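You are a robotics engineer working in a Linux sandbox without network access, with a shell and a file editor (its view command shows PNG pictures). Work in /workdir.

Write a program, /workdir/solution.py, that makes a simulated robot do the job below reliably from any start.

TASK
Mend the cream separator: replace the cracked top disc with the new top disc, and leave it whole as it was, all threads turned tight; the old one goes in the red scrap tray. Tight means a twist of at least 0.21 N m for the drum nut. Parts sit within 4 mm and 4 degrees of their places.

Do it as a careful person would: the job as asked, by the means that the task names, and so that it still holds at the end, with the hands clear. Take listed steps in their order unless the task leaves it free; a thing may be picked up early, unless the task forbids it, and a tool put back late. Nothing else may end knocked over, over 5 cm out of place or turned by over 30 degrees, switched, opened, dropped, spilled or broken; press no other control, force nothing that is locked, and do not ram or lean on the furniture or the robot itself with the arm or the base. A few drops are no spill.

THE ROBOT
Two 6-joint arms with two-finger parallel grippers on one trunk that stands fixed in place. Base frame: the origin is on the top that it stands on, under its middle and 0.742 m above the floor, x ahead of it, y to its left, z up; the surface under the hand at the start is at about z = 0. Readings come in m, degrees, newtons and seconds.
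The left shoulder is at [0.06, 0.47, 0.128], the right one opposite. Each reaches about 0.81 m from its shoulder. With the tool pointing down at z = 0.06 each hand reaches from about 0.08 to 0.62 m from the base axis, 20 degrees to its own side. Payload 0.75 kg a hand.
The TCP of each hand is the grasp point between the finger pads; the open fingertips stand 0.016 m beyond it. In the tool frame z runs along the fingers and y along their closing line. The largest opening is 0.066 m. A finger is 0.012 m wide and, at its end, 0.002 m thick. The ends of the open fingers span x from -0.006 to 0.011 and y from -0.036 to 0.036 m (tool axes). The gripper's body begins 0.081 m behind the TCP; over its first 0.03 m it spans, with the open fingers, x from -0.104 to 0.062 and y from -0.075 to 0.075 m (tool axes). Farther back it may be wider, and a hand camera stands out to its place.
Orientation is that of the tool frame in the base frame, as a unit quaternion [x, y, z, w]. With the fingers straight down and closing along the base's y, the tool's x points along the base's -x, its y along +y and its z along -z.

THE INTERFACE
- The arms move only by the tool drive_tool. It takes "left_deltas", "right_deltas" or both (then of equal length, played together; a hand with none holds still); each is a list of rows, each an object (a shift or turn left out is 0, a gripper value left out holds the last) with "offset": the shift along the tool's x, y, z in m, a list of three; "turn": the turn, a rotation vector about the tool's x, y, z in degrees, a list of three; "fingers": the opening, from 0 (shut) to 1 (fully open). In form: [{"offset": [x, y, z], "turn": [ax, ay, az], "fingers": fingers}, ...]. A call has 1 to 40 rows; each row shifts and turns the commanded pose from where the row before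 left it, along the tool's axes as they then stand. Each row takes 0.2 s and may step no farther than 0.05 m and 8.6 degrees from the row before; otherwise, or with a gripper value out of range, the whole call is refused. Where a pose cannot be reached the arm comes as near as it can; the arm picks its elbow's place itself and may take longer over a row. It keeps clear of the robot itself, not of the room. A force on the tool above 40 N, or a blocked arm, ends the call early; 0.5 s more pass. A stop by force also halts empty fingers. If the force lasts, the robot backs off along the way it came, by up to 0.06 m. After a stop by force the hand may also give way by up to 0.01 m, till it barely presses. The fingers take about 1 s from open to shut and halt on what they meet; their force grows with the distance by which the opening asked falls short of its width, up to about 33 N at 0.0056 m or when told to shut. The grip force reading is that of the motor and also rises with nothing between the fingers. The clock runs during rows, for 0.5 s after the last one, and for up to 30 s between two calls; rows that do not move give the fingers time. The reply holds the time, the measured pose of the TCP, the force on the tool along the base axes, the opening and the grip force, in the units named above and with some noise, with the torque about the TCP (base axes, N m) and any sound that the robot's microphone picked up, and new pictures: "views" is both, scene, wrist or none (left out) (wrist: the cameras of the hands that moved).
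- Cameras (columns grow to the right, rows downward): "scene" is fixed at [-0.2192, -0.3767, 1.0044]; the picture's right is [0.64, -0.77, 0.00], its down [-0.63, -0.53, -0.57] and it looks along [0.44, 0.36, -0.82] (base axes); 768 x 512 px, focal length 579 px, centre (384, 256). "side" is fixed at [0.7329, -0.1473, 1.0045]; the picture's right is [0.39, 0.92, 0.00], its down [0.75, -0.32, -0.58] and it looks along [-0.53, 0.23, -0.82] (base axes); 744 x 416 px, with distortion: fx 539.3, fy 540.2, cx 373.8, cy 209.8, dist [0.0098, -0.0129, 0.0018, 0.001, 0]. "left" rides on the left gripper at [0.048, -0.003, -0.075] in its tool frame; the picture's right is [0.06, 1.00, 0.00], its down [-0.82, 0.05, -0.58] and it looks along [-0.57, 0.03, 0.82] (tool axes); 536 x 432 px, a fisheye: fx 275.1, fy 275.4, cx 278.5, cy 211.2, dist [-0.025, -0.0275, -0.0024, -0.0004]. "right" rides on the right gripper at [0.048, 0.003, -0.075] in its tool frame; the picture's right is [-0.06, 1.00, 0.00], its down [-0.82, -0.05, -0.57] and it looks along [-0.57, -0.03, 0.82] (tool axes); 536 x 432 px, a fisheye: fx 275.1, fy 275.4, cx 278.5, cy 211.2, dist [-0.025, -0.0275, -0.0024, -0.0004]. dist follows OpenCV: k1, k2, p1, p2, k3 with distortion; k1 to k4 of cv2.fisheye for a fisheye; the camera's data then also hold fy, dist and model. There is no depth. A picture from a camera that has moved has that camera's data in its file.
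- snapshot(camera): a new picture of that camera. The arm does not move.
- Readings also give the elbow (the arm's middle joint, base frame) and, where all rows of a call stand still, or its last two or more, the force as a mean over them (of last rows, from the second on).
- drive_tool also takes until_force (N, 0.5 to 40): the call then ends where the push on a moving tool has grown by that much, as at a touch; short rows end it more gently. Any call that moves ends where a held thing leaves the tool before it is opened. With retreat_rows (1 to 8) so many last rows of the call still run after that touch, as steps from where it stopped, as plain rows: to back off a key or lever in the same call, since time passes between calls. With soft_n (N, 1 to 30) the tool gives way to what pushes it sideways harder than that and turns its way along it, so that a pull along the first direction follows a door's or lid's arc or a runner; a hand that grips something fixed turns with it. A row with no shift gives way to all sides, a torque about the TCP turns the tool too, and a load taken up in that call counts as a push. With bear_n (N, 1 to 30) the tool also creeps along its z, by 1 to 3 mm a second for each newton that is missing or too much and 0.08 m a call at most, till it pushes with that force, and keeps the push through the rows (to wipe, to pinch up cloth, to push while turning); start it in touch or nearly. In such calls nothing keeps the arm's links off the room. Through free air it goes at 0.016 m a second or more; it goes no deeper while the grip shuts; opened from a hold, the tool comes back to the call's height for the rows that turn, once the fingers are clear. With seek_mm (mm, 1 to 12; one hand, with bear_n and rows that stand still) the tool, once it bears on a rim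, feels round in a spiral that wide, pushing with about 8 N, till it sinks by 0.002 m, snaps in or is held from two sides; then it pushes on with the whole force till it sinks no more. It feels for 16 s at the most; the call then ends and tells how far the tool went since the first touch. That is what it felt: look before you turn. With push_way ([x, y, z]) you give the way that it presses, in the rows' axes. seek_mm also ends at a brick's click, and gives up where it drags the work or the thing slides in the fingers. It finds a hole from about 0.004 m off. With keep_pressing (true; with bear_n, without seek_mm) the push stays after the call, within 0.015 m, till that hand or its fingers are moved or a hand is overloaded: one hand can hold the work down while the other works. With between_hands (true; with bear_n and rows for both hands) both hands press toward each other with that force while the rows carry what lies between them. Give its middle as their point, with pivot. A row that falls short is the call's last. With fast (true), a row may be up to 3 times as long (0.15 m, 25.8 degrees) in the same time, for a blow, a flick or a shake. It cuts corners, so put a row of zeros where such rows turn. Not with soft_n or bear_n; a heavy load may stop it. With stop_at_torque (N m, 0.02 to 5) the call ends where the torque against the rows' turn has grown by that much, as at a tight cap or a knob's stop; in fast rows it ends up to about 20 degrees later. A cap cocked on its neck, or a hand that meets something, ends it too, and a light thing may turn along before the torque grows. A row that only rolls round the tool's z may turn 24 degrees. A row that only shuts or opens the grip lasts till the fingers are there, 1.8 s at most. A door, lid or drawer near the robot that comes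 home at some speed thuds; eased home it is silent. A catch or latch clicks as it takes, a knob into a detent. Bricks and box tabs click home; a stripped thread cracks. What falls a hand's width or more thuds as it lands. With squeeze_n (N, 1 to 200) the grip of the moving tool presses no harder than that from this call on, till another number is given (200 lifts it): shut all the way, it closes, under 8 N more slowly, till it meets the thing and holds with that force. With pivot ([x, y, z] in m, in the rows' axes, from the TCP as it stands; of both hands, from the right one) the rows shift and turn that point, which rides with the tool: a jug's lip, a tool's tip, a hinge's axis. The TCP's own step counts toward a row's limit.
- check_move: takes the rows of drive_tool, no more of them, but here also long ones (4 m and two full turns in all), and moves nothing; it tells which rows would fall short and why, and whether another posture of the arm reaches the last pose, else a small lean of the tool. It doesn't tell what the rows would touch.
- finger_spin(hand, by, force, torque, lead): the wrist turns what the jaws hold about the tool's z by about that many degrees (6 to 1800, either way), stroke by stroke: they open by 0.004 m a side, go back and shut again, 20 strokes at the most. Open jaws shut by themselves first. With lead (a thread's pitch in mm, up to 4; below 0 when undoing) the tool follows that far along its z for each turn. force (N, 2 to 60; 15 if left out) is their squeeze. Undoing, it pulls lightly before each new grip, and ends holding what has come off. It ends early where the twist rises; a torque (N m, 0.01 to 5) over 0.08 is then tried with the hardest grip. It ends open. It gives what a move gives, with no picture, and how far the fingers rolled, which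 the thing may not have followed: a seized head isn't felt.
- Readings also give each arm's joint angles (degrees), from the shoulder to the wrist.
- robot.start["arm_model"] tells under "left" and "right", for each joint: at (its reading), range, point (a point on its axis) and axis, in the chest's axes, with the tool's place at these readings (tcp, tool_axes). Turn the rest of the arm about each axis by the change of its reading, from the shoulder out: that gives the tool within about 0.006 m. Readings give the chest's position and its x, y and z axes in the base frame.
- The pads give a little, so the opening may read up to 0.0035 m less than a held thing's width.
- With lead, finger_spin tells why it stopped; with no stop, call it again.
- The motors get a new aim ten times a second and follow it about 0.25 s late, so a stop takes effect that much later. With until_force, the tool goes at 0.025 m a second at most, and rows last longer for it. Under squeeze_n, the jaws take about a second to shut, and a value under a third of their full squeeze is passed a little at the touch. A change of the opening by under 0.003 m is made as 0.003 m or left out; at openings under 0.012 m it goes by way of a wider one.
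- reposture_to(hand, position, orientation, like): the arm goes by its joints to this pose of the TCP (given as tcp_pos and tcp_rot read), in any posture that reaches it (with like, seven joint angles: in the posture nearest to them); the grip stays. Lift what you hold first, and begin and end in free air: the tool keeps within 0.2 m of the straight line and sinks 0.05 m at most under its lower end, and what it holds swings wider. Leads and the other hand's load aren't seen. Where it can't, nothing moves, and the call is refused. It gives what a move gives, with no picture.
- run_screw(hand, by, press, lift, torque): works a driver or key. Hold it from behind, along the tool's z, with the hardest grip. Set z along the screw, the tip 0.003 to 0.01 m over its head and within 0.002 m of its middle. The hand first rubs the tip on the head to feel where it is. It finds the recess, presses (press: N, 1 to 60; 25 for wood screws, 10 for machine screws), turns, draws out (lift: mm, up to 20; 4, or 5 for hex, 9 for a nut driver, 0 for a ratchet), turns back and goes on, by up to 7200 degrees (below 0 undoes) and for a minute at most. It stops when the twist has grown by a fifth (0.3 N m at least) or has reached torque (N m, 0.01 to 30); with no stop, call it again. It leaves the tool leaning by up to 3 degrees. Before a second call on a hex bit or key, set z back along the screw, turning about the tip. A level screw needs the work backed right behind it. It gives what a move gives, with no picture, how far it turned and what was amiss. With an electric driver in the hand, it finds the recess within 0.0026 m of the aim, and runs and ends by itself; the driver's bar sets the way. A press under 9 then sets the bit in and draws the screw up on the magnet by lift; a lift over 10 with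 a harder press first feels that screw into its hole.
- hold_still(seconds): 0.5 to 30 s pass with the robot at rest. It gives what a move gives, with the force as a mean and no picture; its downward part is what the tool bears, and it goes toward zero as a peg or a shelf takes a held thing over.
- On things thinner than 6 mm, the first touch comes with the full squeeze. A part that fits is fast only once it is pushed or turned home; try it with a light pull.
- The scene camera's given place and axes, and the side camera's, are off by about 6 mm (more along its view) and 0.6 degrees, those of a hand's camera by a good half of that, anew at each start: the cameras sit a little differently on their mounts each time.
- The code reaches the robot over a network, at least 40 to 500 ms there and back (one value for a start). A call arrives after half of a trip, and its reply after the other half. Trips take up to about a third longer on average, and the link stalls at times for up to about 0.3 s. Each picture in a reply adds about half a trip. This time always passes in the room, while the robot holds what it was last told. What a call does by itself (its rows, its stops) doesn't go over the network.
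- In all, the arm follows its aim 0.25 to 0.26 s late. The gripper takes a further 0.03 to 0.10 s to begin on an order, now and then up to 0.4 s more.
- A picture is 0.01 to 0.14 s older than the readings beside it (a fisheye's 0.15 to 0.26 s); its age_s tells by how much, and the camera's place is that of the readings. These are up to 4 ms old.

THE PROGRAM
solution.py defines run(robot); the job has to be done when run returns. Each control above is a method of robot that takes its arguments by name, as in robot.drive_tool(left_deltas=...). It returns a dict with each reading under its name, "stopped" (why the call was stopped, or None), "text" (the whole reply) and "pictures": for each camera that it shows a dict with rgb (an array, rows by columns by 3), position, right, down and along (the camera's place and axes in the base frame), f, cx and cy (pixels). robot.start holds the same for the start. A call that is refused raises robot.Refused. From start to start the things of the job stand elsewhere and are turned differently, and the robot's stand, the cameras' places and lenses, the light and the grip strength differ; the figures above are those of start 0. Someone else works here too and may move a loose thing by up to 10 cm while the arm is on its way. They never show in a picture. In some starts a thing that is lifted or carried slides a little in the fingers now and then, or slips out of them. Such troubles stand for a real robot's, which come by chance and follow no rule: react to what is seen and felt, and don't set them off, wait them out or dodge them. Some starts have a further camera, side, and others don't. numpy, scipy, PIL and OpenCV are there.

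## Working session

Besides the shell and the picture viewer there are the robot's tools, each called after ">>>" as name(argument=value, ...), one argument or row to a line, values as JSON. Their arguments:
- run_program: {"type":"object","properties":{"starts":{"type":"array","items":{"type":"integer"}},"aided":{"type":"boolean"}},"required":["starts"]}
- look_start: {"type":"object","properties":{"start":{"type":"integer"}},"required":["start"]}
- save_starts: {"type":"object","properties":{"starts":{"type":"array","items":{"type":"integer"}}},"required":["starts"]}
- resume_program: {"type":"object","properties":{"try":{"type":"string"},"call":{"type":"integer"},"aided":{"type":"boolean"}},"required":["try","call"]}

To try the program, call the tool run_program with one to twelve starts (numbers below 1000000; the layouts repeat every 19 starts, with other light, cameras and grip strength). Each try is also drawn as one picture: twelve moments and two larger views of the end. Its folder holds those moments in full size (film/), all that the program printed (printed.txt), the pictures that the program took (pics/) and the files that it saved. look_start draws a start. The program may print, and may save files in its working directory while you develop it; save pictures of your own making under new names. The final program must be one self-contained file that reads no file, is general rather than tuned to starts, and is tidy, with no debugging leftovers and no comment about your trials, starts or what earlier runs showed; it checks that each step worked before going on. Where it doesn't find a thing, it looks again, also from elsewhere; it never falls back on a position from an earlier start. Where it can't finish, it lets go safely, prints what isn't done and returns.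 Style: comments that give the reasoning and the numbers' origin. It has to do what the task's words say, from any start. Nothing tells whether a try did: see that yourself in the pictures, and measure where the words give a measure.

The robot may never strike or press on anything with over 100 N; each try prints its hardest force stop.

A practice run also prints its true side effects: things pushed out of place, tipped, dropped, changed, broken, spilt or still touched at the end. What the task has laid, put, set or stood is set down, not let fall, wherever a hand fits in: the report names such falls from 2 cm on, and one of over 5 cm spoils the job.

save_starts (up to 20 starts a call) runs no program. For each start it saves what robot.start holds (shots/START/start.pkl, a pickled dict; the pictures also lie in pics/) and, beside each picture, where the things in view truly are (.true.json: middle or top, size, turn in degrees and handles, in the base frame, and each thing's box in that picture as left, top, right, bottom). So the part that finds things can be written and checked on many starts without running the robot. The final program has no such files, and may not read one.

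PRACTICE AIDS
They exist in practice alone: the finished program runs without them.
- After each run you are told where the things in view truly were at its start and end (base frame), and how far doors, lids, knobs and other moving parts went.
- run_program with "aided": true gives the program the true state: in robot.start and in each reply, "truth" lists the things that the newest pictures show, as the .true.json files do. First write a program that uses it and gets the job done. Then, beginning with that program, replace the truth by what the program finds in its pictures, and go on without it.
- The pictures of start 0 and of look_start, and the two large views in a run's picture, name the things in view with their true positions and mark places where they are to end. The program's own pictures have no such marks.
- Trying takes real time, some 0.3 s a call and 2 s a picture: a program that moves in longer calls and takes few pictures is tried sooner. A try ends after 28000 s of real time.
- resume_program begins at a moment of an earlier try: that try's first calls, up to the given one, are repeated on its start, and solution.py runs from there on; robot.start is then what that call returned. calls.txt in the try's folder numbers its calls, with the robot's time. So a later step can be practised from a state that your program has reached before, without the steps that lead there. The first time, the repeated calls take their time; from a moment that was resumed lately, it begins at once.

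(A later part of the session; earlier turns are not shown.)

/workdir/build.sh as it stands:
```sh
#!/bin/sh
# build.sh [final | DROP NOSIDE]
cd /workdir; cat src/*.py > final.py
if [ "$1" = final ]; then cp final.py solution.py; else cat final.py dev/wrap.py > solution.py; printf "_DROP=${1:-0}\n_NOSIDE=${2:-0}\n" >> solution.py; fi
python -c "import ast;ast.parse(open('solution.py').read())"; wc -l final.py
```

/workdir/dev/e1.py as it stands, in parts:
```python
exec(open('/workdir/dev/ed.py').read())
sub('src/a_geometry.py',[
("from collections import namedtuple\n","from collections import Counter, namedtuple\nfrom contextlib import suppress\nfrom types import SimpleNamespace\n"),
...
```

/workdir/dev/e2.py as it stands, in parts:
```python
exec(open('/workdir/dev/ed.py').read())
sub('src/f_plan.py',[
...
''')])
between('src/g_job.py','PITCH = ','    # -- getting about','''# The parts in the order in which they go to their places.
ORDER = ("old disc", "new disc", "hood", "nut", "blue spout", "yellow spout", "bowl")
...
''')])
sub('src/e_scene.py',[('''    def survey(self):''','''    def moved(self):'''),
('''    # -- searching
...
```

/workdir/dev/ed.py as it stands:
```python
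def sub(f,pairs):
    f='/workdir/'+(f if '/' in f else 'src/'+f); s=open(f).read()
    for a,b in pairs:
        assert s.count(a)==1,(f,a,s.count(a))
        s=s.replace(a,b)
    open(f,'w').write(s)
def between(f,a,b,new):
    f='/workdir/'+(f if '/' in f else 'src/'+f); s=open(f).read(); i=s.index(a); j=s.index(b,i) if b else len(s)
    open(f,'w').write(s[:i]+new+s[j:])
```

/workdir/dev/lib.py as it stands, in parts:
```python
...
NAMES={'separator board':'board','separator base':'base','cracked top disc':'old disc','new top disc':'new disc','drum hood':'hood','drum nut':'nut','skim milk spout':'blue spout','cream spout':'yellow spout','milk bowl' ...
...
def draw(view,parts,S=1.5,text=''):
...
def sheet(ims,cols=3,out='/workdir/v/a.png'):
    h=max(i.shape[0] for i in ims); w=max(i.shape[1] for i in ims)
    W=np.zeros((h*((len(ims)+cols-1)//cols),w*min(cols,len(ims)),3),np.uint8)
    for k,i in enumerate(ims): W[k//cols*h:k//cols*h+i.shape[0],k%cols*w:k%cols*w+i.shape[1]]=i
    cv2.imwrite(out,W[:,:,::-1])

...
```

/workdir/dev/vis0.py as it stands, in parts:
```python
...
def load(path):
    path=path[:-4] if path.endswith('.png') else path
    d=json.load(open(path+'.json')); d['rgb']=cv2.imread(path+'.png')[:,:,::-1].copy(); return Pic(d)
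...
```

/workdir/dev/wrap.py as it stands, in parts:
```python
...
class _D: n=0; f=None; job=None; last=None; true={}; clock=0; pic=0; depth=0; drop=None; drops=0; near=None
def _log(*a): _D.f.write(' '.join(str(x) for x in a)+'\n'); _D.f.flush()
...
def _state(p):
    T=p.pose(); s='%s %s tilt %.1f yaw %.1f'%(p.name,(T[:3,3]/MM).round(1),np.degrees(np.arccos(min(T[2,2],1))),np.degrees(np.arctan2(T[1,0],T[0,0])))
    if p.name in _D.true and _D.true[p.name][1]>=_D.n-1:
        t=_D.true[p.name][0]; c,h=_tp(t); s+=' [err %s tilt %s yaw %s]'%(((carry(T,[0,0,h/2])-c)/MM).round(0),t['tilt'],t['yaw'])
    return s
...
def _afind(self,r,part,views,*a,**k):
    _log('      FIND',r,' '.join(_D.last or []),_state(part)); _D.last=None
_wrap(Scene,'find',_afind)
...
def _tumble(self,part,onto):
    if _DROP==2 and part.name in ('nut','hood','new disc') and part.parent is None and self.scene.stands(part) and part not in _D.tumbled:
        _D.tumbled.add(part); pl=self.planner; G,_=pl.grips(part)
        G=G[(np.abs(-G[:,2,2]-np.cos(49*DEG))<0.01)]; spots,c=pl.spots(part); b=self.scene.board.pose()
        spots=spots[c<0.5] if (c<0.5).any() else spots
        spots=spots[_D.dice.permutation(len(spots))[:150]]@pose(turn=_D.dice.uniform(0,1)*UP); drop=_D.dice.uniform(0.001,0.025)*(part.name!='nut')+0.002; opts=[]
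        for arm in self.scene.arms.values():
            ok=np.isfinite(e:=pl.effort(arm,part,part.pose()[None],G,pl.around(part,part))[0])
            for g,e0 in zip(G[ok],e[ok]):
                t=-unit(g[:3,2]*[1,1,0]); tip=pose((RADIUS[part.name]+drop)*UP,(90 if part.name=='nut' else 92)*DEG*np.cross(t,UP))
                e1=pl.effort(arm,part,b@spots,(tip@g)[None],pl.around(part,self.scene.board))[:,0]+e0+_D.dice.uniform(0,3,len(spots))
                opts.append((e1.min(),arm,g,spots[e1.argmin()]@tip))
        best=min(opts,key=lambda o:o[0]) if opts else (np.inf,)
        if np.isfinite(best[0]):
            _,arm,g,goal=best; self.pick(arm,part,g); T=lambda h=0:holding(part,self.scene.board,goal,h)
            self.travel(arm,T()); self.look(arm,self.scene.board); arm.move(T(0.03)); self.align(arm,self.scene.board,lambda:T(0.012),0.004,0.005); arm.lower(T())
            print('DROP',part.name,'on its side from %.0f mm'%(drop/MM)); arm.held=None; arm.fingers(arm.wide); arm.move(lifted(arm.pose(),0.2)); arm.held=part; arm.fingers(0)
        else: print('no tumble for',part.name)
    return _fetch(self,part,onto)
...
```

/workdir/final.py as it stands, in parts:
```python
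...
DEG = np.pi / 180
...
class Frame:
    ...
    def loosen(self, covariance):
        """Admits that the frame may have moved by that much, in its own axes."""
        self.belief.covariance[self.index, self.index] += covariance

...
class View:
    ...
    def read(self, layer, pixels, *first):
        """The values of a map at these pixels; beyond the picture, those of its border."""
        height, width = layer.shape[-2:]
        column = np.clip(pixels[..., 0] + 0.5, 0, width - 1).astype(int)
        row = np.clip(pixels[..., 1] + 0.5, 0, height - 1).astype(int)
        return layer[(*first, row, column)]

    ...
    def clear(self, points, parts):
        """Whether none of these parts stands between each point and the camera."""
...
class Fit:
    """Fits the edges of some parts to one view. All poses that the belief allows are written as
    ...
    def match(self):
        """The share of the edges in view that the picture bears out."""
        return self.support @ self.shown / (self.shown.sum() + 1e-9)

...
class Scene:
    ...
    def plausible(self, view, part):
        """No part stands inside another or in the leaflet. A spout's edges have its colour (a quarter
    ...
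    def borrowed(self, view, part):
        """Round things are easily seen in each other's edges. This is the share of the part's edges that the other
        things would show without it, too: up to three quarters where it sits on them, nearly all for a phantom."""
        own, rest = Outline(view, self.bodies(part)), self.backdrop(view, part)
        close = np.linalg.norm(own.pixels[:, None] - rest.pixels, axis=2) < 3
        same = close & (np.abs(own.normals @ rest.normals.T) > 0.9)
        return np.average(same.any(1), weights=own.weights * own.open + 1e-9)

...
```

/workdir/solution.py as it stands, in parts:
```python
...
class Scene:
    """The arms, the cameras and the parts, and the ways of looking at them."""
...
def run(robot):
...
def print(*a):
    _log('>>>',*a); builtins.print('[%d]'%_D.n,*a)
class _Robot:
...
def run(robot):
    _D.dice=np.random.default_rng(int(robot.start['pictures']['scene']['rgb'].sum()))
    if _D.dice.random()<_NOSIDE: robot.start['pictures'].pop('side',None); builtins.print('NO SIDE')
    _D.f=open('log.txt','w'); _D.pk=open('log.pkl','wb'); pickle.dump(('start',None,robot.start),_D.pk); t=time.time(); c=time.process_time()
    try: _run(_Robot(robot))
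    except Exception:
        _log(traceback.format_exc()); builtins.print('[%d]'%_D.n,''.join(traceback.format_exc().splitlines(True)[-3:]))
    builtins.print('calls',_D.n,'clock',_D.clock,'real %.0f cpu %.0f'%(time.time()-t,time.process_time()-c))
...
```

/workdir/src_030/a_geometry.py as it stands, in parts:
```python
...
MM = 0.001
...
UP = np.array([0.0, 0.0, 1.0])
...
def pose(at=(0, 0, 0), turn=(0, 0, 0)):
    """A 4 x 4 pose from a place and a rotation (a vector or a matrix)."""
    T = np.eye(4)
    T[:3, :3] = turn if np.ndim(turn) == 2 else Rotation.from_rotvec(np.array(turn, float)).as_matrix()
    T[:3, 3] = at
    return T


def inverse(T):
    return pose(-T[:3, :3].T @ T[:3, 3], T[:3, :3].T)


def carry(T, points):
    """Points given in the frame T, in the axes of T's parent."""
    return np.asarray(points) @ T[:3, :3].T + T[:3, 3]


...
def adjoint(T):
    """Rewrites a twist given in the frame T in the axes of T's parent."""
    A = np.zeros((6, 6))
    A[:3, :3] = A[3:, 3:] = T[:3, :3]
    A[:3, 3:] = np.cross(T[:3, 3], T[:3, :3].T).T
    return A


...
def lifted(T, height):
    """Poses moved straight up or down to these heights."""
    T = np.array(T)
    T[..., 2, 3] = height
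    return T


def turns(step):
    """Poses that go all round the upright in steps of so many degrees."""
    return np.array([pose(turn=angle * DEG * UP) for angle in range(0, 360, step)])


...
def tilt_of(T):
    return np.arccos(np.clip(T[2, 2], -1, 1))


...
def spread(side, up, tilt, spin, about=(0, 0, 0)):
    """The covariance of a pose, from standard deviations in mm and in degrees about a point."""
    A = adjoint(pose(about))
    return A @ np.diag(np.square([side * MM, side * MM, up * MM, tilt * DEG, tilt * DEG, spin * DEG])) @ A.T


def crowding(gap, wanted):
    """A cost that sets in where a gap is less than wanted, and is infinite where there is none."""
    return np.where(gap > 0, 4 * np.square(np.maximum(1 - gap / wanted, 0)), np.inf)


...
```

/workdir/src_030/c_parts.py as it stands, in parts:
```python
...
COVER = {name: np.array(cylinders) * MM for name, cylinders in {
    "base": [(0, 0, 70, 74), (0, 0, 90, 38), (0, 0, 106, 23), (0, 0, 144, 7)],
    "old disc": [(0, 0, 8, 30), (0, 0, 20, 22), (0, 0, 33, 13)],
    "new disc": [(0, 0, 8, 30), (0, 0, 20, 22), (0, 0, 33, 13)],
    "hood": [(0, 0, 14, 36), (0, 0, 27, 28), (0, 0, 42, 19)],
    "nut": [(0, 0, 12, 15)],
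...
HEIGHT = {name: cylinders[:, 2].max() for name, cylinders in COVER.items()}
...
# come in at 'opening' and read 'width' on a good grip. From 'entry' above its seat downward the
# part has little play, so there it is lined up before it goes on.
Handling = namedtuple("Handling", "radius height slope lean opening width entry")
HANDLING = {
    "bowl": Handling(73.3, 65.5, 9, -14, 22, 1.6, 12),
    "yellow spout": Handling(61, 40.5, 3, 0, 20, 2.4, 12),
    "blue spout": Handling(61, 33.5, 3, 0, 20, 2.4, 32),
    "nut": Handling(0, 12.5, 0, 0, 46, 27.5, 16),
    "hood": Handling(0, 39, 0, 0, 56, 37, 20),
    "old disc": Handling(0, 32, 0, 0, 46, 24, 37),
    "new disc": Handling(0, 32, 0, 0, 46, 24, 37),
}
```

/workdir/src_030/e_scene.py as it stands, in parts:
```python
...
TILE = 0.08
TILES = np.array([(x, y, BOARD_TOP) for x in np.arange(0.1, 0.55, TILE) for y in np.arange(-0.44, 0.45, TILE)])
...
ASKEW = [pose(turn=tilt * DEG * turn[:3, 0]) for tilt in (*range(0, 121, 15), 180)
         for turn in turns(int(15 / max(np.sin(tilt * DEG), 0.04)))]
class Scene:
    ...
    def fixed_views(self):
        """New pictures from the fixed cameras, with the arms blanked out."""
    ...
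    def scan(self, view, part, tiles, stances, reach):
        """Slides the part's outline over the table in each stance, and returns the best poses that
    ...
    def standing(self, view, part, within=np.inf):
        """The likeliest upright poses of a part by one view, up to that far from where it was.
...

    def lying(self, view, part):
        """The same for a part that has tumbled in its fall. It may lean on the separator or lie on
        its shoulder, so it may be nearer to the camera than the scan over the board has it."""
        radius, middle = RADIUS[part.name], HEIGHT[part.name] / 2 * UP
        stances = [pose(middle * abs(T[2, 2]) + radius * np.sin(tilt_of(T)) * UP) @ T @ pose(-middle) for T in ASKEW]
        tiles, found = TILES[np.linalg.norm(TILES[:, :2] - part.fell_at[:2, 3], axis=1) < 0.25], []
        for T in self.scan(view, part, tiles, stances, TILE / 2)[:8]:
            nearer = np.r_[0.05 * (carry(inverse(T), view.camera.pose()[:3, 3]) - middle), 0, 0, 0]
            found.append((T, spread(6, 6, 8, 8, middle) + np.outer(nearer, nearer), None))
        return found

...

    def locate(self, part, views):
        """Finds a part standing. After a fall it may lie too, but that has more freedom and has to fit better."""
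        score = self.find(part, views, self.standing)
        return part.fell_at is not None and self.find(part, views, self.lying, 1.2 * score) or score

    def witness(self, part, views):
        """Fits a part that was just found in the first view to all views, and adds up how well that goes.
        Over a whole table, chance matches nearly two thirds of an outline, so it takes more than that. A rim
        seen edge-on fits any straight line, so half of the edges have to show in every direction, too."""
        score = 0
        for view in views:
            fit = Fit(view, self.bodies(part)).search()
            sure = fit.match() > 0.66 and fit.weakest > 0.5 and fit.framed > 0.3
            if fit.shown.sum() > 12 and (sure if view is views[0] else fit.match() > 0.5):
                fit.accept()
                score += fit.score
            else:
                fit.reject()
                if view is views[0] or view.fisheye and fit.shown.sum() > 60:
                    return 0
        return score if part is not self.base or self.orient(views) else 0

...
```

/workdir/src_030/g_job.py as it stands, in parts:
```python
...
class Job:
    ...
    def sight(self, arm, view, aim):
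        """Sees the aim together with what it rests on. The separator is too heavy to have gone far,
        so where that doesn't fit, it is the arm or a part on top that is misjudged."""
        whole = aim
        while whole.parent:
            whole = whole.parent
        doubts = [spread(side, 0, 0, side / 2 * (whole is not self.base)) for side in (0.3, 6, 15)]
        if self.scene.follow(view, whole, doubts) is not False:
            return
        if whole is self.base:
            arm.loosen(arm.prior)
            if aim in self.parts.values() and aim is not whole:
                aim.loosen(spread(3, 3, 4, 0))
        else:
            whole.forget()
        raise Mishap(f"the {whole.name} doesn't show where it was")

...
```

```bash
cd /workdir; cat runs/029_start500012/printed.txt | cut -c1-200 | head -30; ls runs/029_start500012; ls cases; cat dev/t16.py; cat dev/lost2.py
```

```text
Looking again, since the nut has slipped out of the fingers.
Looking again, since the nut doesn't show where it was.
Looking again, since the nut doesn't show where it was.
Looking again, since the nut doesn't show where it was.
Looking again, since the nut doesn't show where it was.
Looking again, since the nut doesn't show where it was.
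Giving up, since six attempts in a row have failed.
Not done, as these aren't in place: nut, blue spout, yellow spout, bowl.
calls.txt
film
film.png
pics
printed.txt
solution.py
lost_023_start21212.pkl
lost_024_start18.pkl
lost_024_start32323.pkl
lost_024_start4120.pkl
lost_024_start43434.pkl
lost_024_start54545.pkl
lost_024_start6001.pkl
lost_024_start654321.pkl
lost_024_start76767.pkl
lost_024_start7777.pkl
lost_024_start8123.pkl
lost_024_start9042.pkl
lost_024_start98989.pkl
tilt_024_start54545.pkl
tilt_024_start98989.pkl
tilt_025_start200002.pkl
tilt_027_start400003.pkl
tilt_027_start400006.pkl
tilt_027_start400008.pkl
tilt_027_start400009.pkl
tilt_027_start400011.pkl
tilt_027_start400012.pkl
wide.pkl
exec(open('/workdir/dev/lib.py').read())
mode=sys.argv[1]
def tint(s,v,p):
    if p.name not in TINTS: return ''
    o=Outline(v,[p.body]); return 'TINT %.2f '%(np.nansum(v.tinted(o.pixels,*TINTS[p.name]))/o.open.sum())
for f in sys.argv[2:]:
    f,*ns=f.split(':')
    for run,n,name,truth,blob in pickle.load(open(f,'rb')):
        if ns and str(n) not in ns: continue
        scene,views,part=pickle.loads(blob)
        for v in views: v.glare=cv2.erode(np.uint8(v.rgb.min(2) > 240), np.ones((5, 5)))
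        tr=[x for x in truth if NAMES.get(x['name'])==name]; h=COVER[name][:,2].max()
        if tr:
            x=tr[-1] if len(tr)<3 else tr[2]; c=np.array(x['centre'])
            if 'spout' in name: c=c-0.026*np.array([np.cos(x['yaw']*DEG),np.sin(x['yaw']*DEG),0])
        else: c=np.array([.273,.110,.067])
        ow=Scene.witness; os_=Fit.search; out=[]; fits=[]
        def srch(self):
            r=os_(self); fits.append('%s%.2f/w%.2f/n%.0f/s%.2f'%('h' if self.view.fisheye else 'f',self.match(),getattr(self,'weakest',0),self.shown.sum(),self.framed)); return r
        def wit(self,part,vs):
            fits.clear(); r=ow(self,part,vs); m=carry(part.pose(),[0,0,h/2])
            if r>0: out.append('   %s %.0f b%.2f %s t%.0f '%('T' if np.linalg.norm(m-c)<0.016 else 'FALSE',r,self.borrowed(vs[0],part),(m/MM).round(0),tilt_of(part.pose())/DEG)+('' if self.plausible(vs[0],part) else 'x ')+tint(self,vs[0],part)+' '.join(fits))
            return r
        Scene.witness=wit; Fit.search=srch; ok=scene.find(part,views,getattr(scene,mode)); Scene.witness=ow; Fit.search=os_
        print(run[9:],n,name,ok and ('good' if np.linalg.norm(carry(part.pose(),[0,0,h/2])-c)<0.016 else 'WRONG'),*out,sep='\n' if 0 else ' ',end='\n',flush=True) if 0 else print(run[9:],n,name,ok and ('good' if np.linalg.norm(carry(part.pose(),[0,0,h/2])-c)<0.016 else 'WRONG'),'\n'+'\n'.join(out),flush=True)
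"""lost2.py run... : stores the state at every search for a lost part with fixed views or hand views (replays the run's own program)"""
import sys,pickle,os,numpy as np,re
RUN=os.path.abspath(sys.argv[1]); last=int(sys.argv[2])
exec(compile(open(RUN+'/solution.py').read().split('# =================================================================== development wrapper')[0],'solution.py','exec'))
L=[]
with open(RUN+'/log.pkl','rb') as f:
    while True:
        try: L.append(pickle.load(f))
        except EOFError: break
drops={int(x) for x in re.findall(r'\[(\d+)\] DROP',open(RUN+'/printed.txt').read())}
class Done(BaseException): pass
class R:
    start=L[0][2]; n=0; Refused=KeyError
    def nxt(s,kind):
        s.n+=1+(s.n in drops)
        if s.n>=min(len(L),last) or L[s.n][0]!=kind: raise Done
        return L[s.n][2]
    def snapshot(s,camera): return s.nxt('snapshot')
    def drive_tool(s,**k): return s.nxt('drive')
    def __reduce__(s): return (int,())
r=R(); out=[]; orig=Scene.find
def find(self,part,views,*a,**k):
    if r.n>int(sys.argv[3]):
        truth=[t for k_,a_,rep in L[r.n-2:r.n+40] for t in rep.get('truth',[]) if 'centre' in t]
        out.append((os.path.basename(RUN),r.n,part.name,truth,pickle.dumps((self,views,part))))
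    return orig(self,part,views,*a,**k)
Scene.find=find; print_=print; print=lambda *a:None
try: Job(r).work()
except Done: pass
print_(os.path.basename(RUN),r.n,last,[o[1:3] for o in out]); pickle.dump(out,open('/workdir/cases/tilt_%s.pkl'%os.path.basename(RUN),'wb'))
```

```bash
cd /workdir; python - <<'E'
exec(open('/workdir/dev/ed.py').read())
sub('dev/wrap.py',[("G=G[(np.abs(-G[:,2,2]-np.cos(49*DEG))<0.01)]","G=G[-G[:,2,2]<np.cos(41*DEG)]")])
E
./build.sh 0 0
```

```text
1790 final.py
```

>>> run_program(
  starts=[500012],
  aided=true,
)

```text
start 500012: the program ran to its end; ended at 1002 s after 583 calls; force stops 0; side effects: none; picture: runs/031_start500012/film.png
truly, at the start (base frame, m): new top disc middle [0.177, -0.13, 0.024], turned 25.0 degrees; skim milk spout middle [0.346, 0.069, 0.102], turned 110.0 degrees; cream spout middle [0.346, 0.021, 0.139], turned -110.0 degrees; milk bowl middle [0.355, 0.045, 0.193], turned -90.0 degrees; scrap top [0.27, -0.25, 0.016], turned -90.0 degrees; red scrap tray middle [0.27, -0.25, 0.026], turned -90.0 degrees
truly, at the end (base frame, m): skim milk spout middle [0.346, 0.07, 0.102], turned 110.0 degrees; cream spout middle [0.346, 0.02, 0.139], turned -110.0 degrees; milk bowl middle [0.356, 0.045, 0.193], turned -89.0 degrees; cracked top disc middle [0.27, -0.25, 0.033], turned -95.0 degrees; scrap top [0.27, -0.25, 0.016], turned -90.0 degrees; red scrap tray middle [0.27, -0.25, 0.026], turned -90.0 degrees
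[583] The separator is mended.
calls 583 clock 1002.4 real 1985 cpu 145
```

```bash
cd /workdir; cat dev/lib.py; cat > dev/lost3.py <<'E'
"""lost3.py run : replays the run with its wrapper and stores the state at every search for a fallen part"""
import sys,pickle,os,numpy as np,re,tempfile,builtins
RUN=os.path.abspath(sys.argv[1]); os.chdir(tempfile.mkdtemp())
exec(compile(open(RUN+'/solution.py').read(),'solution.py','exec'))
L=[]
with open(RUN+'/log.pkl','rb') as f:
    while True:
        try: L.append(pickle.load(f))
        except EOFError: break
last=max([0]+[int(x) for x in re.findall(r'\[(\d+)\] LOCATE',open(RUN+'/printed.txt').read())])+1
class Done(BaseException): pass
class R:
    start=L[0][2]; n=0; Refused=KeyError
    def nxt(s,kind):
        s.n+=1
        if s.n>=min(len(L),last) or L[s.n][0]!=kind: raise Done
        return L[s.n][2]
    def snapshot(s,camera): return s.nxt('snapshot')
    def drive_tool(s,**k): return s.nxt('drive')
_Robot.__reduce__=lambda s:(int,())
_draw=lambda *a:None
if 'side' not in R.start['pictures']: _NOSIDE=2
r=R(); out=[]; orig=Scene.locate
def locate(self,part,views):
    if part.fell_at is not None:
        truth=[t for k_,a_,rep in L[r.n-2:r.n+40] for t in rep.get('truth',[]) if 'centre' in t]
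        out.append((os.path.basename(RUN),r.n,part.name,truth,pickle.dumps((self,views,part))))
    return orig(self,part,views)
Scene.locate=locate; print=lambda *a:None
try: run(r)
except Done: pass
builtins.print(os.path.basename(RUN),r.n,last,[o[1:3] for o in out]); pickle.dump(out,open('/workdir/cases/fall_%s.pkl'%os.path.basename(RUN),'wb'))
E
export OMP_NUM_THREADS=1 OPENBLAS_NUM_THREADS=1; grep -h "LOCATE\|DROP\|NO SIDE" runs/030_*/printed.txt | cut -c1-120
(for s in 600001 600002; do python dev/lost3.py runs/030_start$s; done > /tmp/a.txt 2>&1 &) ; for s in 600003 600004; do timeout 280 python dev/lost3.py runs/030_start$s; done; cat /tmp/a.txt
```

```text
"""loads the engine from src and adds dev helpers"""
import glob,os,pickle,json,sys,time
for _f in sorted(glob.glob('/workdir/src/*.py')):
    exec(compile(open(_f).read(),_f,'exec'))
np.set_printoptions(precision=3, suppress=True, linewidth=200)
NAMES={'separator board':'board','separator base':'base','cracked top disc':'old disc','new top disc':'new disc','drum hood':'hood','drum nut':'nut','skim milk spout':'blue spout','cream spout':'yellow spout','milk bowl':'bowl','red scrap tray':'tray'}
def readlog(run):
    out=[]
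    with open(run+'/log.pkl','rb') as f:
        while True:
            try: out.append(pickle.load(f))
            except EOFError: break
    return out
def campose(p):
    R=np.array([p['right'],p['down'],p['along']],float).T; u,_,vt=np.linalg.svd(R); return pose(p['position'],u@vt)
def truepose(t):
    n=NAMES[t['name']]; c=np.array(t['centre']); h=t['size'][2]; yaw=t['yaw']*DEG
    if n in('board','base'): yaw+=np.pi/2
    T=pose(c-[0,0,h/2],(0,0,yaw))
    if 'spout' in n: T=T@pose((-0.026,0,0))
    return T
def draw(view,parts,S=1.5,text=''):
    im=cv2.resize(view.rgb,None,fx=S,fy=S,interpolation=cv2.INTER_CUBIC)
    m=cv2.resize(view.open,im.shape[1::-1],interpolation=cv2.INTER_NEAREST); cs,_=cv2.findContours(m,cv2.RETR_LIST,cv2.CHAIN_APPROX_SIMPLE); cv2.drawContours(im,cs,-1,(0,90,255),1)
    if parts:
        o=Outline(view,parts); px=o.pixels[o.open]
        if len(px):
            off,g=view.snap(px,o.normals[o.open],1.0)
            for (u,v),k in zip(px,g):
                x,y=int(round((u+.5)*S-1)),int(round((v+.5)*S-1)); im[max(y,0):y+2,max(x,0):x+2]=(0,255,0) if k>0.4 else (255,0,255)
    if view.fisheye: im=im[::-1,::-1].copy()
    for k,l in enumerate(text.split('\n')): cv2.putText(im,l,(3,14+14*k),0,0.45,(0,0,0),3); cv2.putText(im,l,(3,14+14*k),0,0.45,(0,255,255),1)
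    return im
def sheet(ims,cols=3,out='/workdir/v/a.png'):
    h=max(i.shape[0] for i in ims); w=max(i.shape[1] for i in ims)
    W=np.zeros((h*((len(ims)+cols-1)//cols),w*min(cols,len(ims)),3),np.uint8)
    for k,i in enumerate(ims): W[k//cols*h:k//cols*h+i.shape[0],k%cols*w:k%cols*w+i.shape[1]]=i
    cv2.imwrite(out,W[:,:,::-1])

class Fake:
    def __init__(s,i):
        s.start=pickle.load(open(f'/workdir/shots/{i}/start.pkl','rb')); s.T={}
        for f in glob.glob(f'/workdir/shots/{i}/pics/*.true.json'):
            for t in json.load(open(f))['things']:
                if t['name'] in NAMES: s.T[NAMES[t['name']]]=t
        c=s.T['bowl']['centre']; s.true={n:truepose(t) for n,t in s.T.items()}
        s.true['base']=pose((c[0],c[1],0.012)); s.true['board']=pose((c[0],c[1],0))
    def snapshot(s,camera): return {'pictures':{camera:s.start['pictures'][camera]}}
NO SIDE
[284] DROP new disc on its side from 8 mm
[292] LOCATE new disc 2 38 [ 190. -133.   37.] tilt 114 true ([0.198, -0.136, 0.03], 116, 0)
[322] LOCATE new disc 2 42 [ 200. -116.   28.] tilt 0 true ([0.207, -0.116, 0.029], 0, 0)
[375] DROP hood on its side from 21 mm
[383] LOCATE hood 2 21 [ 359. -283.   68.] tilt 78 true ([0.187, -0.167, 0.037], 118, 0)
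[391] LOCATE hood 1 17 [ 197. -193.   -1.] tilt 117 true ([0.187, -0.167, 0.037], 118, 0)
[448] LOCATE hood 2 41 [ 179. -133.   33.] tilt 0 true ([0.187, -0.134, 0.033], 0, 0)
[311] DROP new disc on its side from 21 mm
[320] LOCATE new disc 3 23 [ 221. -151.   30.] tilt 118 true ([0.22, -0.148, 0.03], 116, 0)
[357] LOCATE new disc 3 38 [ 221. -160.   29.] tilt 0 true ([0.219, -0.159, 0.029], 0, 0)
[415] DROP hood on its side from 11 mm
[424] LOCATE hood 3 0 [390. 342. 188.] tilt 92 true ([0.388, 0.345, 0.037], 118, 0)
[429] LOCATE hood 2 11 [379. 338.  35.] tilt 84 true ([0.388, 0.345, 0.037], 118, 0)
[441] LOCATE hood 2 0 [    0.     0. -8979.] tilt 0 true ([0.388, 0.345, 0.037], 118, 0)
[445] LOCATE hood 3 0 [    0.     0. -8979.] tilt 0 true ([0.388, 0.345, 0.037], 118, 0)
[450] LOCATE hood 3 0 [    0.     0. -8979.] tilt 0 true ([0.388, 0.345, 0.037], 118, 0)
[455] LOCATE hood 3 23 [396. 339.  18.] tilt 114 true ([0.388, 0.345, 0.037], 118, 0)
[486] LOCATE hood 3 49 [184. 126.  33.] tilt 0 true ([0.181, 0.127, 0.033], 0, 0)
NO SIDE
[114] LOCATE blue spout 2 66 [397. 251.  32.] tilt 0 true ([0.381, 0.272, 0.032], 0, 0)
[296] DROP new disc on its side from 24 mm
[304] LOCATE new disc 2 27 [231. 134.  26.] tilt 120 true ([0.228, 0.133, 0.03], 117, 0)
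[335] LOCATE new disc 2 20 [419.  91.  28.] tilt 0 true ([0.416, 0.09, 0.029], 0, 0)
[511] DROP hood on its side from 7 mm
[519] LOCATE hood 2 0 [229. 181. 190.] tilt 93 true ([0.227, 0.176, 0.037], 117, 0)
[522] LOCATE hood 1 20 [242. 168.   7.] tilt 118 true ([0.227, 0.176, 0.037], 117, 0)
[550] LOCATE hood 2 54 [238.  86.  33.] tilt 0 true ([0.237, 0.085, 0.033], 0, 0)
[731] LOCATE blue spout 2 66 [399. 244.  32.] tilt 0 true ([0.382, 0.261, 0.032], 0, 0)
[301] DROP new disc on its side from 12 mm
[310] LOCATE new disc 3 32 [ 431. -128.   30.] tilt 119 true ([0.432, -0.128, 0.03], 116, 0)
[343] LOCATE new disc 3 27 [418. -67.  29.] tilt 0 true ([0.419, -0.066, 0.029], 0, 0)
030_start600004 344 344 [(310, 'new disc'), (343, 'new disc')]
NO SIDE
030_start600001 449 449 [(292, 'new disc'), (322, 'new disc'), (383, 'hood'), (391, 'hood'), (448, 'hood')]
```

```bash
cd /workdir; export OMP_NUM_THREADS=1 OPENBLAS_NUM_THREADS=1; ls cases/fall*; (timeout 500 python dev/lost3.py runs/030_start600003 > /tmp/b.txt 2>&1 &); sleep 420; cat /tmp/a.txt /tmp/b.txt; ls cases/fall*
```

```text
cases/fall_030_start600001.pkl
cases/fall_030_start600004.pkl
NO SIDE
030_start600001 449 449 [(292, 'new disc'), (322, 'new disc'), (383, 'hood'), (391, 'hood'), (448, 'hood')]
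030_start600002 487 487 [(320, 'new disc'), (357, 'new disc'), (424, 'hood'), (429, 'hood'), (441, 'hood'), (445, 'hood'), (450, 'hood'), (455, 'hood'), (486, 'hood')]
cases/fall_030_start600001.pkl
cases/fall_030_start600002.pkl
cases/fall_030_start600004.pkl
```

```bash
cd /workdir; export OMP_NUM_THREADS=1 OPENBLAS_NUM_THREADS=1; python - <<'E'
exec(open('/workdir/dev/ed.py').read())
between('e_scene.py','    def lying(self','    def find(self','''    def fallen(self, view, part, stances):
        """The likeliest poses of a part that touches the board in one of these stances, near where it fell."""
        tiles = TILES[np.linalg.norm(TILES[:, :2] - part.fell_at[:2, 3], axis=1) < 0.25]
        rims, middle = part.shapes[0].corners, HEIGHT[part.name] / 2 * UP
        stances = [lifted(T @ pose(-middle), np.max(rims @ [np.sin(tilt_of(T)), -T[2, 2]])) for T in stances]
        return [(T, carry(T, middle)) for T in self.scan(view, part, tiles, stances, TILE / 2)[:8]]

    def lying(self, view, part):
        """The same as standing, for a part that has rolled onto its side or its head."""
        stances = [pose(turn=tilt * DEG * turn[:3, 0]) for tilt in (HANDLING[part.name].lies, 180) for turn in turns(12)]
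        return [(T, seen_from(T, spread(8, 1.5, 3, 8, middle)), None) for T, middle in self.fallen(view, part, stances)]

    def leaning(self, view, part):
        """The same for a part that leans on the separator or lies on its shoulder. It may be
        nearer to the camera than the scan over the board has it."""
        found = []
        for T, middle in self.fallen(view, part, ASKEW):
            nearer = np.r_[0.05 * (view.camera.pose()[:3, 3] - middle), 0, 0, 0]
            found.append((T, seen_from(T, spread(6, 6, 8, 8, middle) + np.outer(nearer, nearer)), None))
        return found

''')
between('e_scene.py','    def locate(self','    def witness(self','''    def locate(self, part, views):
        """Finds a part standing. After a fall it may lie or lean too, but that has more freedom and has to fit better."""
        score = self.find(part, views, self.standing)
        for candidates in () if part.fell_at is None else (self.lying, self.leaning):
            score = self.find(part, views, candidates, 1.2 * score) or score
        return score

''')
sub('a_geometry.py',[('''def crowding(gap''','''def seen_from(T, covariance):
    """Rewrites a covariance given in the room in the axes of the frame T."""
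    A = adjoint(inverse(T))
    return A @ covariance @ A.T


def crowding(gap''')])
sub('c_parts.py',[('''# part has little play, so there it is lined up before it goes on.
Handling = namedtuple("Handling", "radius height slope lean opening width entry")''','''# part has little play, so there it is lined up before it goes on. On its side it 'lies' with that tilt.
Handling = namedtuple("Handling", "radius height slope lean opening width entry lies")'''),
("22, 1.6, 12)","22, 1.6, 12, 84)"),("2.4, 12)","2.4, 12, 90)"),("2.4, 32)","2.4, 32, 90)"),("27.5, 16)","27.5, 16, 90)"),("37, 20)","37, 20, 117)"),
('''"old disc": Handling(0, 32, 0, 0, 46, 24, 37)''','''"old disc": Handling(0, 32, 0, 0, 46, 24, 37, 116)'''),('''"new disc": Handling(0, 32, 0, 0, 46, 24, 37)''','''"new disc": Handling(0, 32, 0, 0, 46, 24, 37, 116)''')])
E
cat > dev/t21.py <<'E'
exec(open('/workdir/dev/lib.py').read())
for f in sys.argv[1:]:
    f,*ns=f.split(':')
    for run,n,name,truth,blob in pickle.load(open(f,'rb')):
        if ns and str(n) not in ns: continue
        scene,views,part=pickle.loads(blob)
        for v in views: v.glare=cv2.erode(np.uint8(v.rgb.min(2) > 240), np.ones((5, 5)))
        tr=[x for x in truth if NAMES.get(x['name'])==name]; h=COVER[name][:,2].max()
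        x={'tilt':-1}
        if tr:
            x=tr[-1] if len(tr)<3 else tr[2]; c=np.array(x['centre'])
            if 'spout' in name: c=c-0.026*np.array([np.cos(x['yaw']*DEG),np.sin(x['yaw']*DEG),0])
        else: c=np.array([.273,.110,.067])
        if getattr(part,'fell_at',None) is None: part.fell_at=part.pose() if part.found() else pose(c)
        of=Scene.find; out=[]
        def find(self,part,views,cand,least=0):
            t=time.process_time(); r=of(self,part,views,cand,least); m=carry(part.pose(),[0,0,h/2])
            out.append('%s %.0f %s t%.0f (%.0fs)'%(cand.__name__,r,((m-c)/MM).round(0) if r else '',tilt_of(part.pose())/DEG*(r>0),time.process_time()-t)); return r
        Scene.find=find; ok=scene.locate(part,views); Scene.find=of
        print(run[9:],n,name,'v%d'%len(views),'true tilt',x['tilt'],'->',ok and ('good' if np.linalg.norm(carry(part.pose(),[0,0,h/2])-c)<0.016 else 'WRONG'),'|',' | '.join(out),flush=True)
E
cat /tmp/b.txt; (python dev/t21.py cases/fall_030_start600002.pkl > /tmp/a.txt 2>&1 &); timeout 550 python dev/t21.py cases/fall_030_start60000[134].pkl; cat /tmp/a.txt
```

```text
600001 292 new disc v2 true tilt 116 -> good | standing 0  t0 (3s) | lying 38 [-8.  3.  2.] t115 (15s) | leaning 0  t0 (33s)
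600001 322 new disc v2 true tilt 0 -> good | standing 42 [-7. -0. -1.] t0 (3s) | lying 0  t0 (13s) | leaning 0  t0 (37s)
600001 383 hood v2 true tilt 118 -> WRONG | standing 0  t0 (3s) | lying 17 [-8.  2.  1.] t117 (19s) | leaning 22 [ 172. -116.   31.] t78 (51s)
600001 391 hood v1 true tilt 118 -> good | standing 0  t0 (1s) | lying 17 [-8.  2.  1.] t117 (8s) | leaning 0  t0 (20s)
600001 448 hood v2 true tilt 0 -> good | standing 41 [-8.  1.  0.] t0 (4s) | lying 0  t0 (19s) | leaning 0  t0 (50s)
600004 310 new disc v3 true tilt 116 -> good | standing 0  t0 (3s) | lying 34 [-1.  1.  1.] t119 (20s) | leaning 0  t0 (51s)
600004 343 new disc v3 true tilt 0 -> good | standing 27 [-1. -1. -0.] t0 (4s) | lying 0  t0 (20s) | leaning 0  t0 (52s)
600002 320 new disc v3 true tilt 116 -> good | standing 0  t0 (3s) | lying 24 [ 1. -1.  1.] t117 (20s) | leaning 0  t0 (44s)
600002 357 new disc v3 true tilt 0 -> good | standing 38 [ 2. -1. -0.] t0 (4s) | lying 0  t0 (21s) | leaning 0  t0 (52s)
600002 424 hood v3 true tilt 118 -> good | standing 0  t0 (4s) | lying 27 [ 1. -2. -0.] t117 (23s) | leaning 0  t0 (56s)
600002 429 hood v2 true tilt 118 -> WRONG | standing 0  t0 (2s) | lying 9 [-117.   23.    2.] t121 (12s) | leaning 0  t0 (30s)
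600002 441 hood v2 true tilt 118 -> WRONG | standing 0  t0 (2s) | lying 9 [-119.   24.    2.] t120 (12s) | leaning 13 [-282.  -81.   51.] t49 (31s)
600002 445 hood v3 true tilt 118 -> good | standing 0  t0 (4s) | lying 30 [ 0. -2.  0.] t117 (21s) | leaning 0  t0 (53s)
```

```bash
cd /workdir; export OMP_NUM_THREADS=1 OPENBLAS_NUM_THREADS=1; cat /tmp/a.txt | tail -4; cat /tmp/b.txt; ls cases/fall*; cat > dev/t22.py <<'E'
exec(open('/workdir/dev/lib.py').read())
f,k=sys.argv[1].split(':')
for run,n,name,truth,blob in pickle.load(open(f,'rb')):
    if str(n)!=k: continue
    scene,views,part=pickle.loads(blob)
    ow=Scene.witness; os_=Fit.search; fits=[]
    def srch(self):
        r=os_(self); fits.append('%s%.2f/w%.2f/n%.0f/s%.2f'%('h' if self.view.fisheye else 'f',self.match(),getattr(self,'weakest',0),self.shown.sum(),self.framed)); return r
    def wit(self,part,vs):
        fits.clear(); r=ow(self,part,vs); m=carry(part.pose(),[0,0,HEIGHT[name]/2])
        if r>0: print('   %.0f b%.2f %s t%.0f '%(r,self.borrowed(vs[0],part),(m/MM).round(0),tilt_of(part.pose())/DEG)+('' if self.plausible(vs[0],part) else 'x ')+' '.join(fits))
        return r
    Scene.witness=wit; Fit.search=srch
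    print(scene.find(part,views,getattr(scene,sys.argv[2])))
    sheet([draw(v,[part],1.2) for v in views],2)
E
python dev/t22.py cases/fall_030_start600001.pkl:383 leaning
```

```text
600002 424 hood v3 true tilt 118 -> good | standing 0  t0 (4s) | lying 27 [ 1. -2. -0.] t117 (23s) | leaning 0  t0 (56s)
600002 429 hood v2 true tilt 118 -> WRONG | standing 0  t0 (2s) | lying 9 [-117.   23.    2.] t121 (12s) | leaning 0  t0 (30s)
600002 441 hood v2 true tilt 118 -> WRONG | standing 0  t0 (2s) | lying 9 [-119.   24.    2.] t120 (12s) | leaning 13 [-282.  -81.   51.] t49 (31s)
600002 445 hood v3 true tilt 118 -> good | standing 0  t0 (4s) | lying 30 [ 0. -2.  0.] t117 (21s) | leaning 0  t0 (53s)
cases/fall_030_start600001.pkl
cases/fall_030_start600002.pkl
cases/fall_030_start600004.pkl
   21 b0.26 [ 359. -283.   68.] t78 h0.70/w0.65/n71/s0.93 f0.55/w0.47/n50/s1.00
   15 b0.00 [ 206. -204.  -15.] t73 f0.73/w0.69/n72/s1.00 h0.00/w0.00/n0/s0.00
   17 b0.00 [ 188. -179.   20.] t118 f0.78/w0.71/n56/s1.00 h0.00/w0.00/n0/s0.00
21.33076517768084
```

View /workdir/v/a.png

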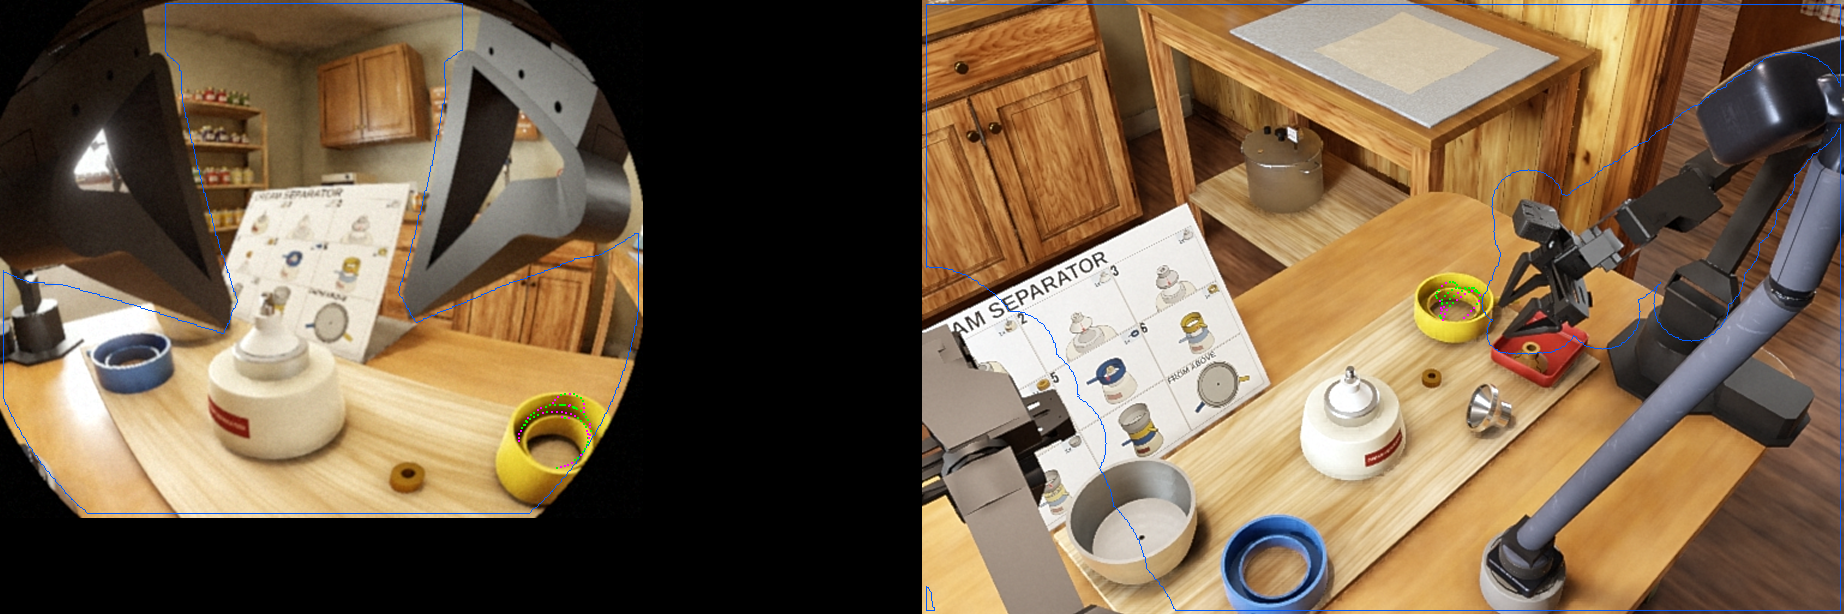

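```bash
cd /workdir; export OMP_NUM_THREADS=1 OPENBLAS_NUM_THREADS=1; pkill -f t21.py; pkill -f lost3; python - <<'E'
import pickle,glob
for f in sorted(glob.glob('/workdir/cases/tilt_*.pkl')):
    print(f[15:],[(c[1],c[2],[ (t['tilt']) for t in c[3] if t['name'].split()[-1]==c[2].split()[-1]][2:3]) for c in pickle.load(open(f,'rb'))])
E
```

```text
tilt_024_start54545.pkl [(46, 'bowl', [61]), (49, 'bowl', [61]), (52, 'bowl', [61]), (56, 'bowl', [61]), (60, 'bowl', [61]), (64, 'bowl', [61]), (70, 'base', [0])]
tilt_024_start98989.pkl [(666, 'bowl', [83])]
tilt_025_start200002.pkl [(113, 'blue spout', []), (118, 'blue spout', []), (122, 'blue spout', []), (127, 'blue spout', []), (132, 'blue spout', []), (137, 'blue spout', []), (142, 'blue spout', []), (147, 'blue spout', [])]
tilt_027_start400003.pkl [(597, 'yellow spout', [0]), (602, 'yellow spout', [0]), (606, 'yellow spout', [0]), (624, 'yellow spout', [0]), (628, 'yellow spout', [0]), (645, 'yellow spout', [0]), (649, 'yellow spout', [0])]
tilt_027_start400006.pkl [(112, 'yellow spout', [0]), (115, 'yellow spout', [0]), (118, 'yellow spout', [0]), (144, 'yellow spout', [0]), (147, 'yellow spout', [0]), (168, 'yellow spout', [0])]
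tilt_027_start400008.pkl [(98, 'yellow spout', []), (103, 'yellow spout', []), (107, 'yellow spout', []), (112, 'yellow spout', []), (117, 'yellow spout', []), (122, 'yellow spout', []), (127, 'yellow spout', []), (132, 'yellow spout', []), (135, 'yellow spout', [])]
tilt_027_start400009.pkl [(612, 'yellow spout', [0]), (615, 'yellow spout', [0]), (618, 'yellow spout', [0]), (622, 'yellow spout', [0]), (626, 'yellow spout', [0]), (630, 'yellow spout', [0]), (656, 'yellow spout', [39]), (658, 'base', [0]), (659, 'yellow spout', [39]), (662, 'yellow spout', [39]), (666, 'yellow spout', [39]), (670, 'yellow spout', [39]), (674, 'yellow spout', [39]), (678, 'yellow spout', [39]), (682, 'yellow spout', [39]), (684, 'yellow spout', [39])]
tilt_027_start400011.pkl [(608, 'yellow spout', [0]), (612, 'yellow spout', [0]), (657, 'base', [0]), (681, 'yellow spout', [0])]
tilt_027_start400012.pkl [(603, 'yellow spout', [0]), (607, 'yellow spout', [0]), (612, 'yellow spout', [0]), (617, 'yellow spout', [0]), (622, 'yellow spout', [0]), (627, 'yellow spout', [0]), (632, 'yellow spout', [0]), (635, 'yellow spout', [0]), (649, 'yellow spout', [0])]
```

```bash
cd /workdir; export OMP_NUM_THREADS=1 OPENBLAS_NUM_THREADS=1; (python dev/t21.py cases/tilt_024_start54545.pkl:46,49 cases/tilt_024_start54545.pkl:46:49 cases/tilt_024_start98989.pkl cases/tilt_027_start400009.pkl:656:659 > /tmp/a.txt 2>&1 &); timeout 570 python dev/t21.py cases/tilt_025_start200002.pkl:113:118 cases/tilt_027_start400008.pkl:98:103; cat /tmp/a.txt
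```

```text
200002 113 blue spout v3 true tilt -1 -> good | standing 0  t0 (4s) | lying 38 [  6.  -0. -34.] t175 (39s) | leaning 91 [ 0.  0. -0.] t40 (97s)
200002 118 blue spout v2 true tilt -1 -> good | standing 0  t0 (2s) | lying 30 [  6.   0. -34.] t173 (16s) | leaning 56 [ 0. -0.  0.] t40 (44s)
400008 98 yellow spout v3 true tilt -1 -> 0 | standing 0  t0 (4s) | lying 0  t0 (37s) | leaning 0  t0 (101s)
400008 103 yellow spout v2 true tilt -1 -> 0 | standing 0  t0 (3s) | lying 0  t0 (23s) | leaning 0  t0 (58s)
54545 46 bowl v2 true tilt 61 -> good | standing 0  t0 (3s) | lying 0  t0 (25s) | leaning 48 [ 9. -1.  0.] t61 (57s)
54545 49 bowl v1 true tilt 61 -> good | standing 0  t0 (2s) | lying 0  t0 (8s) | leaning 21 [11. -2. -1.] t59 (21s)
98989 666 bowl v3 true tilt 83 -> good | standing 0  t0 (5s) | lying 36 [6. 3. 0.] t83 (25s) | leaning 0  t0 (61s)
400009 656 yellow spout v2 true tilt 180 -> 0 | standing 0  t0 (3s) | lying 0  t0 (24s) | leaning 0  t0 (66s)
400009 659 yellow spout v1 true tilt 180 -> good | standing 0  t0 (1s) | lying 20 [ 6.  4. -0.] t179 (9s) | leaning 0  t0 (22s)
```

```bash
cd /workdir; python - <<'E'
exec(open('/workdir/dev/ed.py').read())
between('e_scene.py','    def locate(self','    def witness(self','''    def locate(self, part, views):
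        """Finds a part standing. After a fall it may lie or lean too, but the more freedom that leaves, the
        better it has to fit: chance scores up to 13 there, and a true lean some twice as much as the rest."""
        score = self.find(part, views, self.standing)
        for candidates, margin in () if part.fell_at is None else ((self.lying, 1.2), (self.leaning, 1.5)):
            score = self.find(part, views, candidates, margin * max(score, 10)) or score
        return score

''')
sub('g_job.py',[('''                aim.loosen(spread(3, 3, 4, 0))
        else:
''','''                aim.loosen(spread(3, 3, 4, 0))
        elif whole.fell_at is None or not self.scene.locate(whole, [view] + self.scene.fixed_views()):
''')])
sub('dev/wrap.py',[("""_log('      FIND',r,' '.join(_D.last or []),_state(part)); _D.last=None""","""_log('      FIND',getattr(a[0],'__name__',''),r,' '.join(_D.last or []),_state(part)); _D.last=None""")])
E
./build.sh 2 0.4; cp -r src src_032
```

```text
1809 final.py
```

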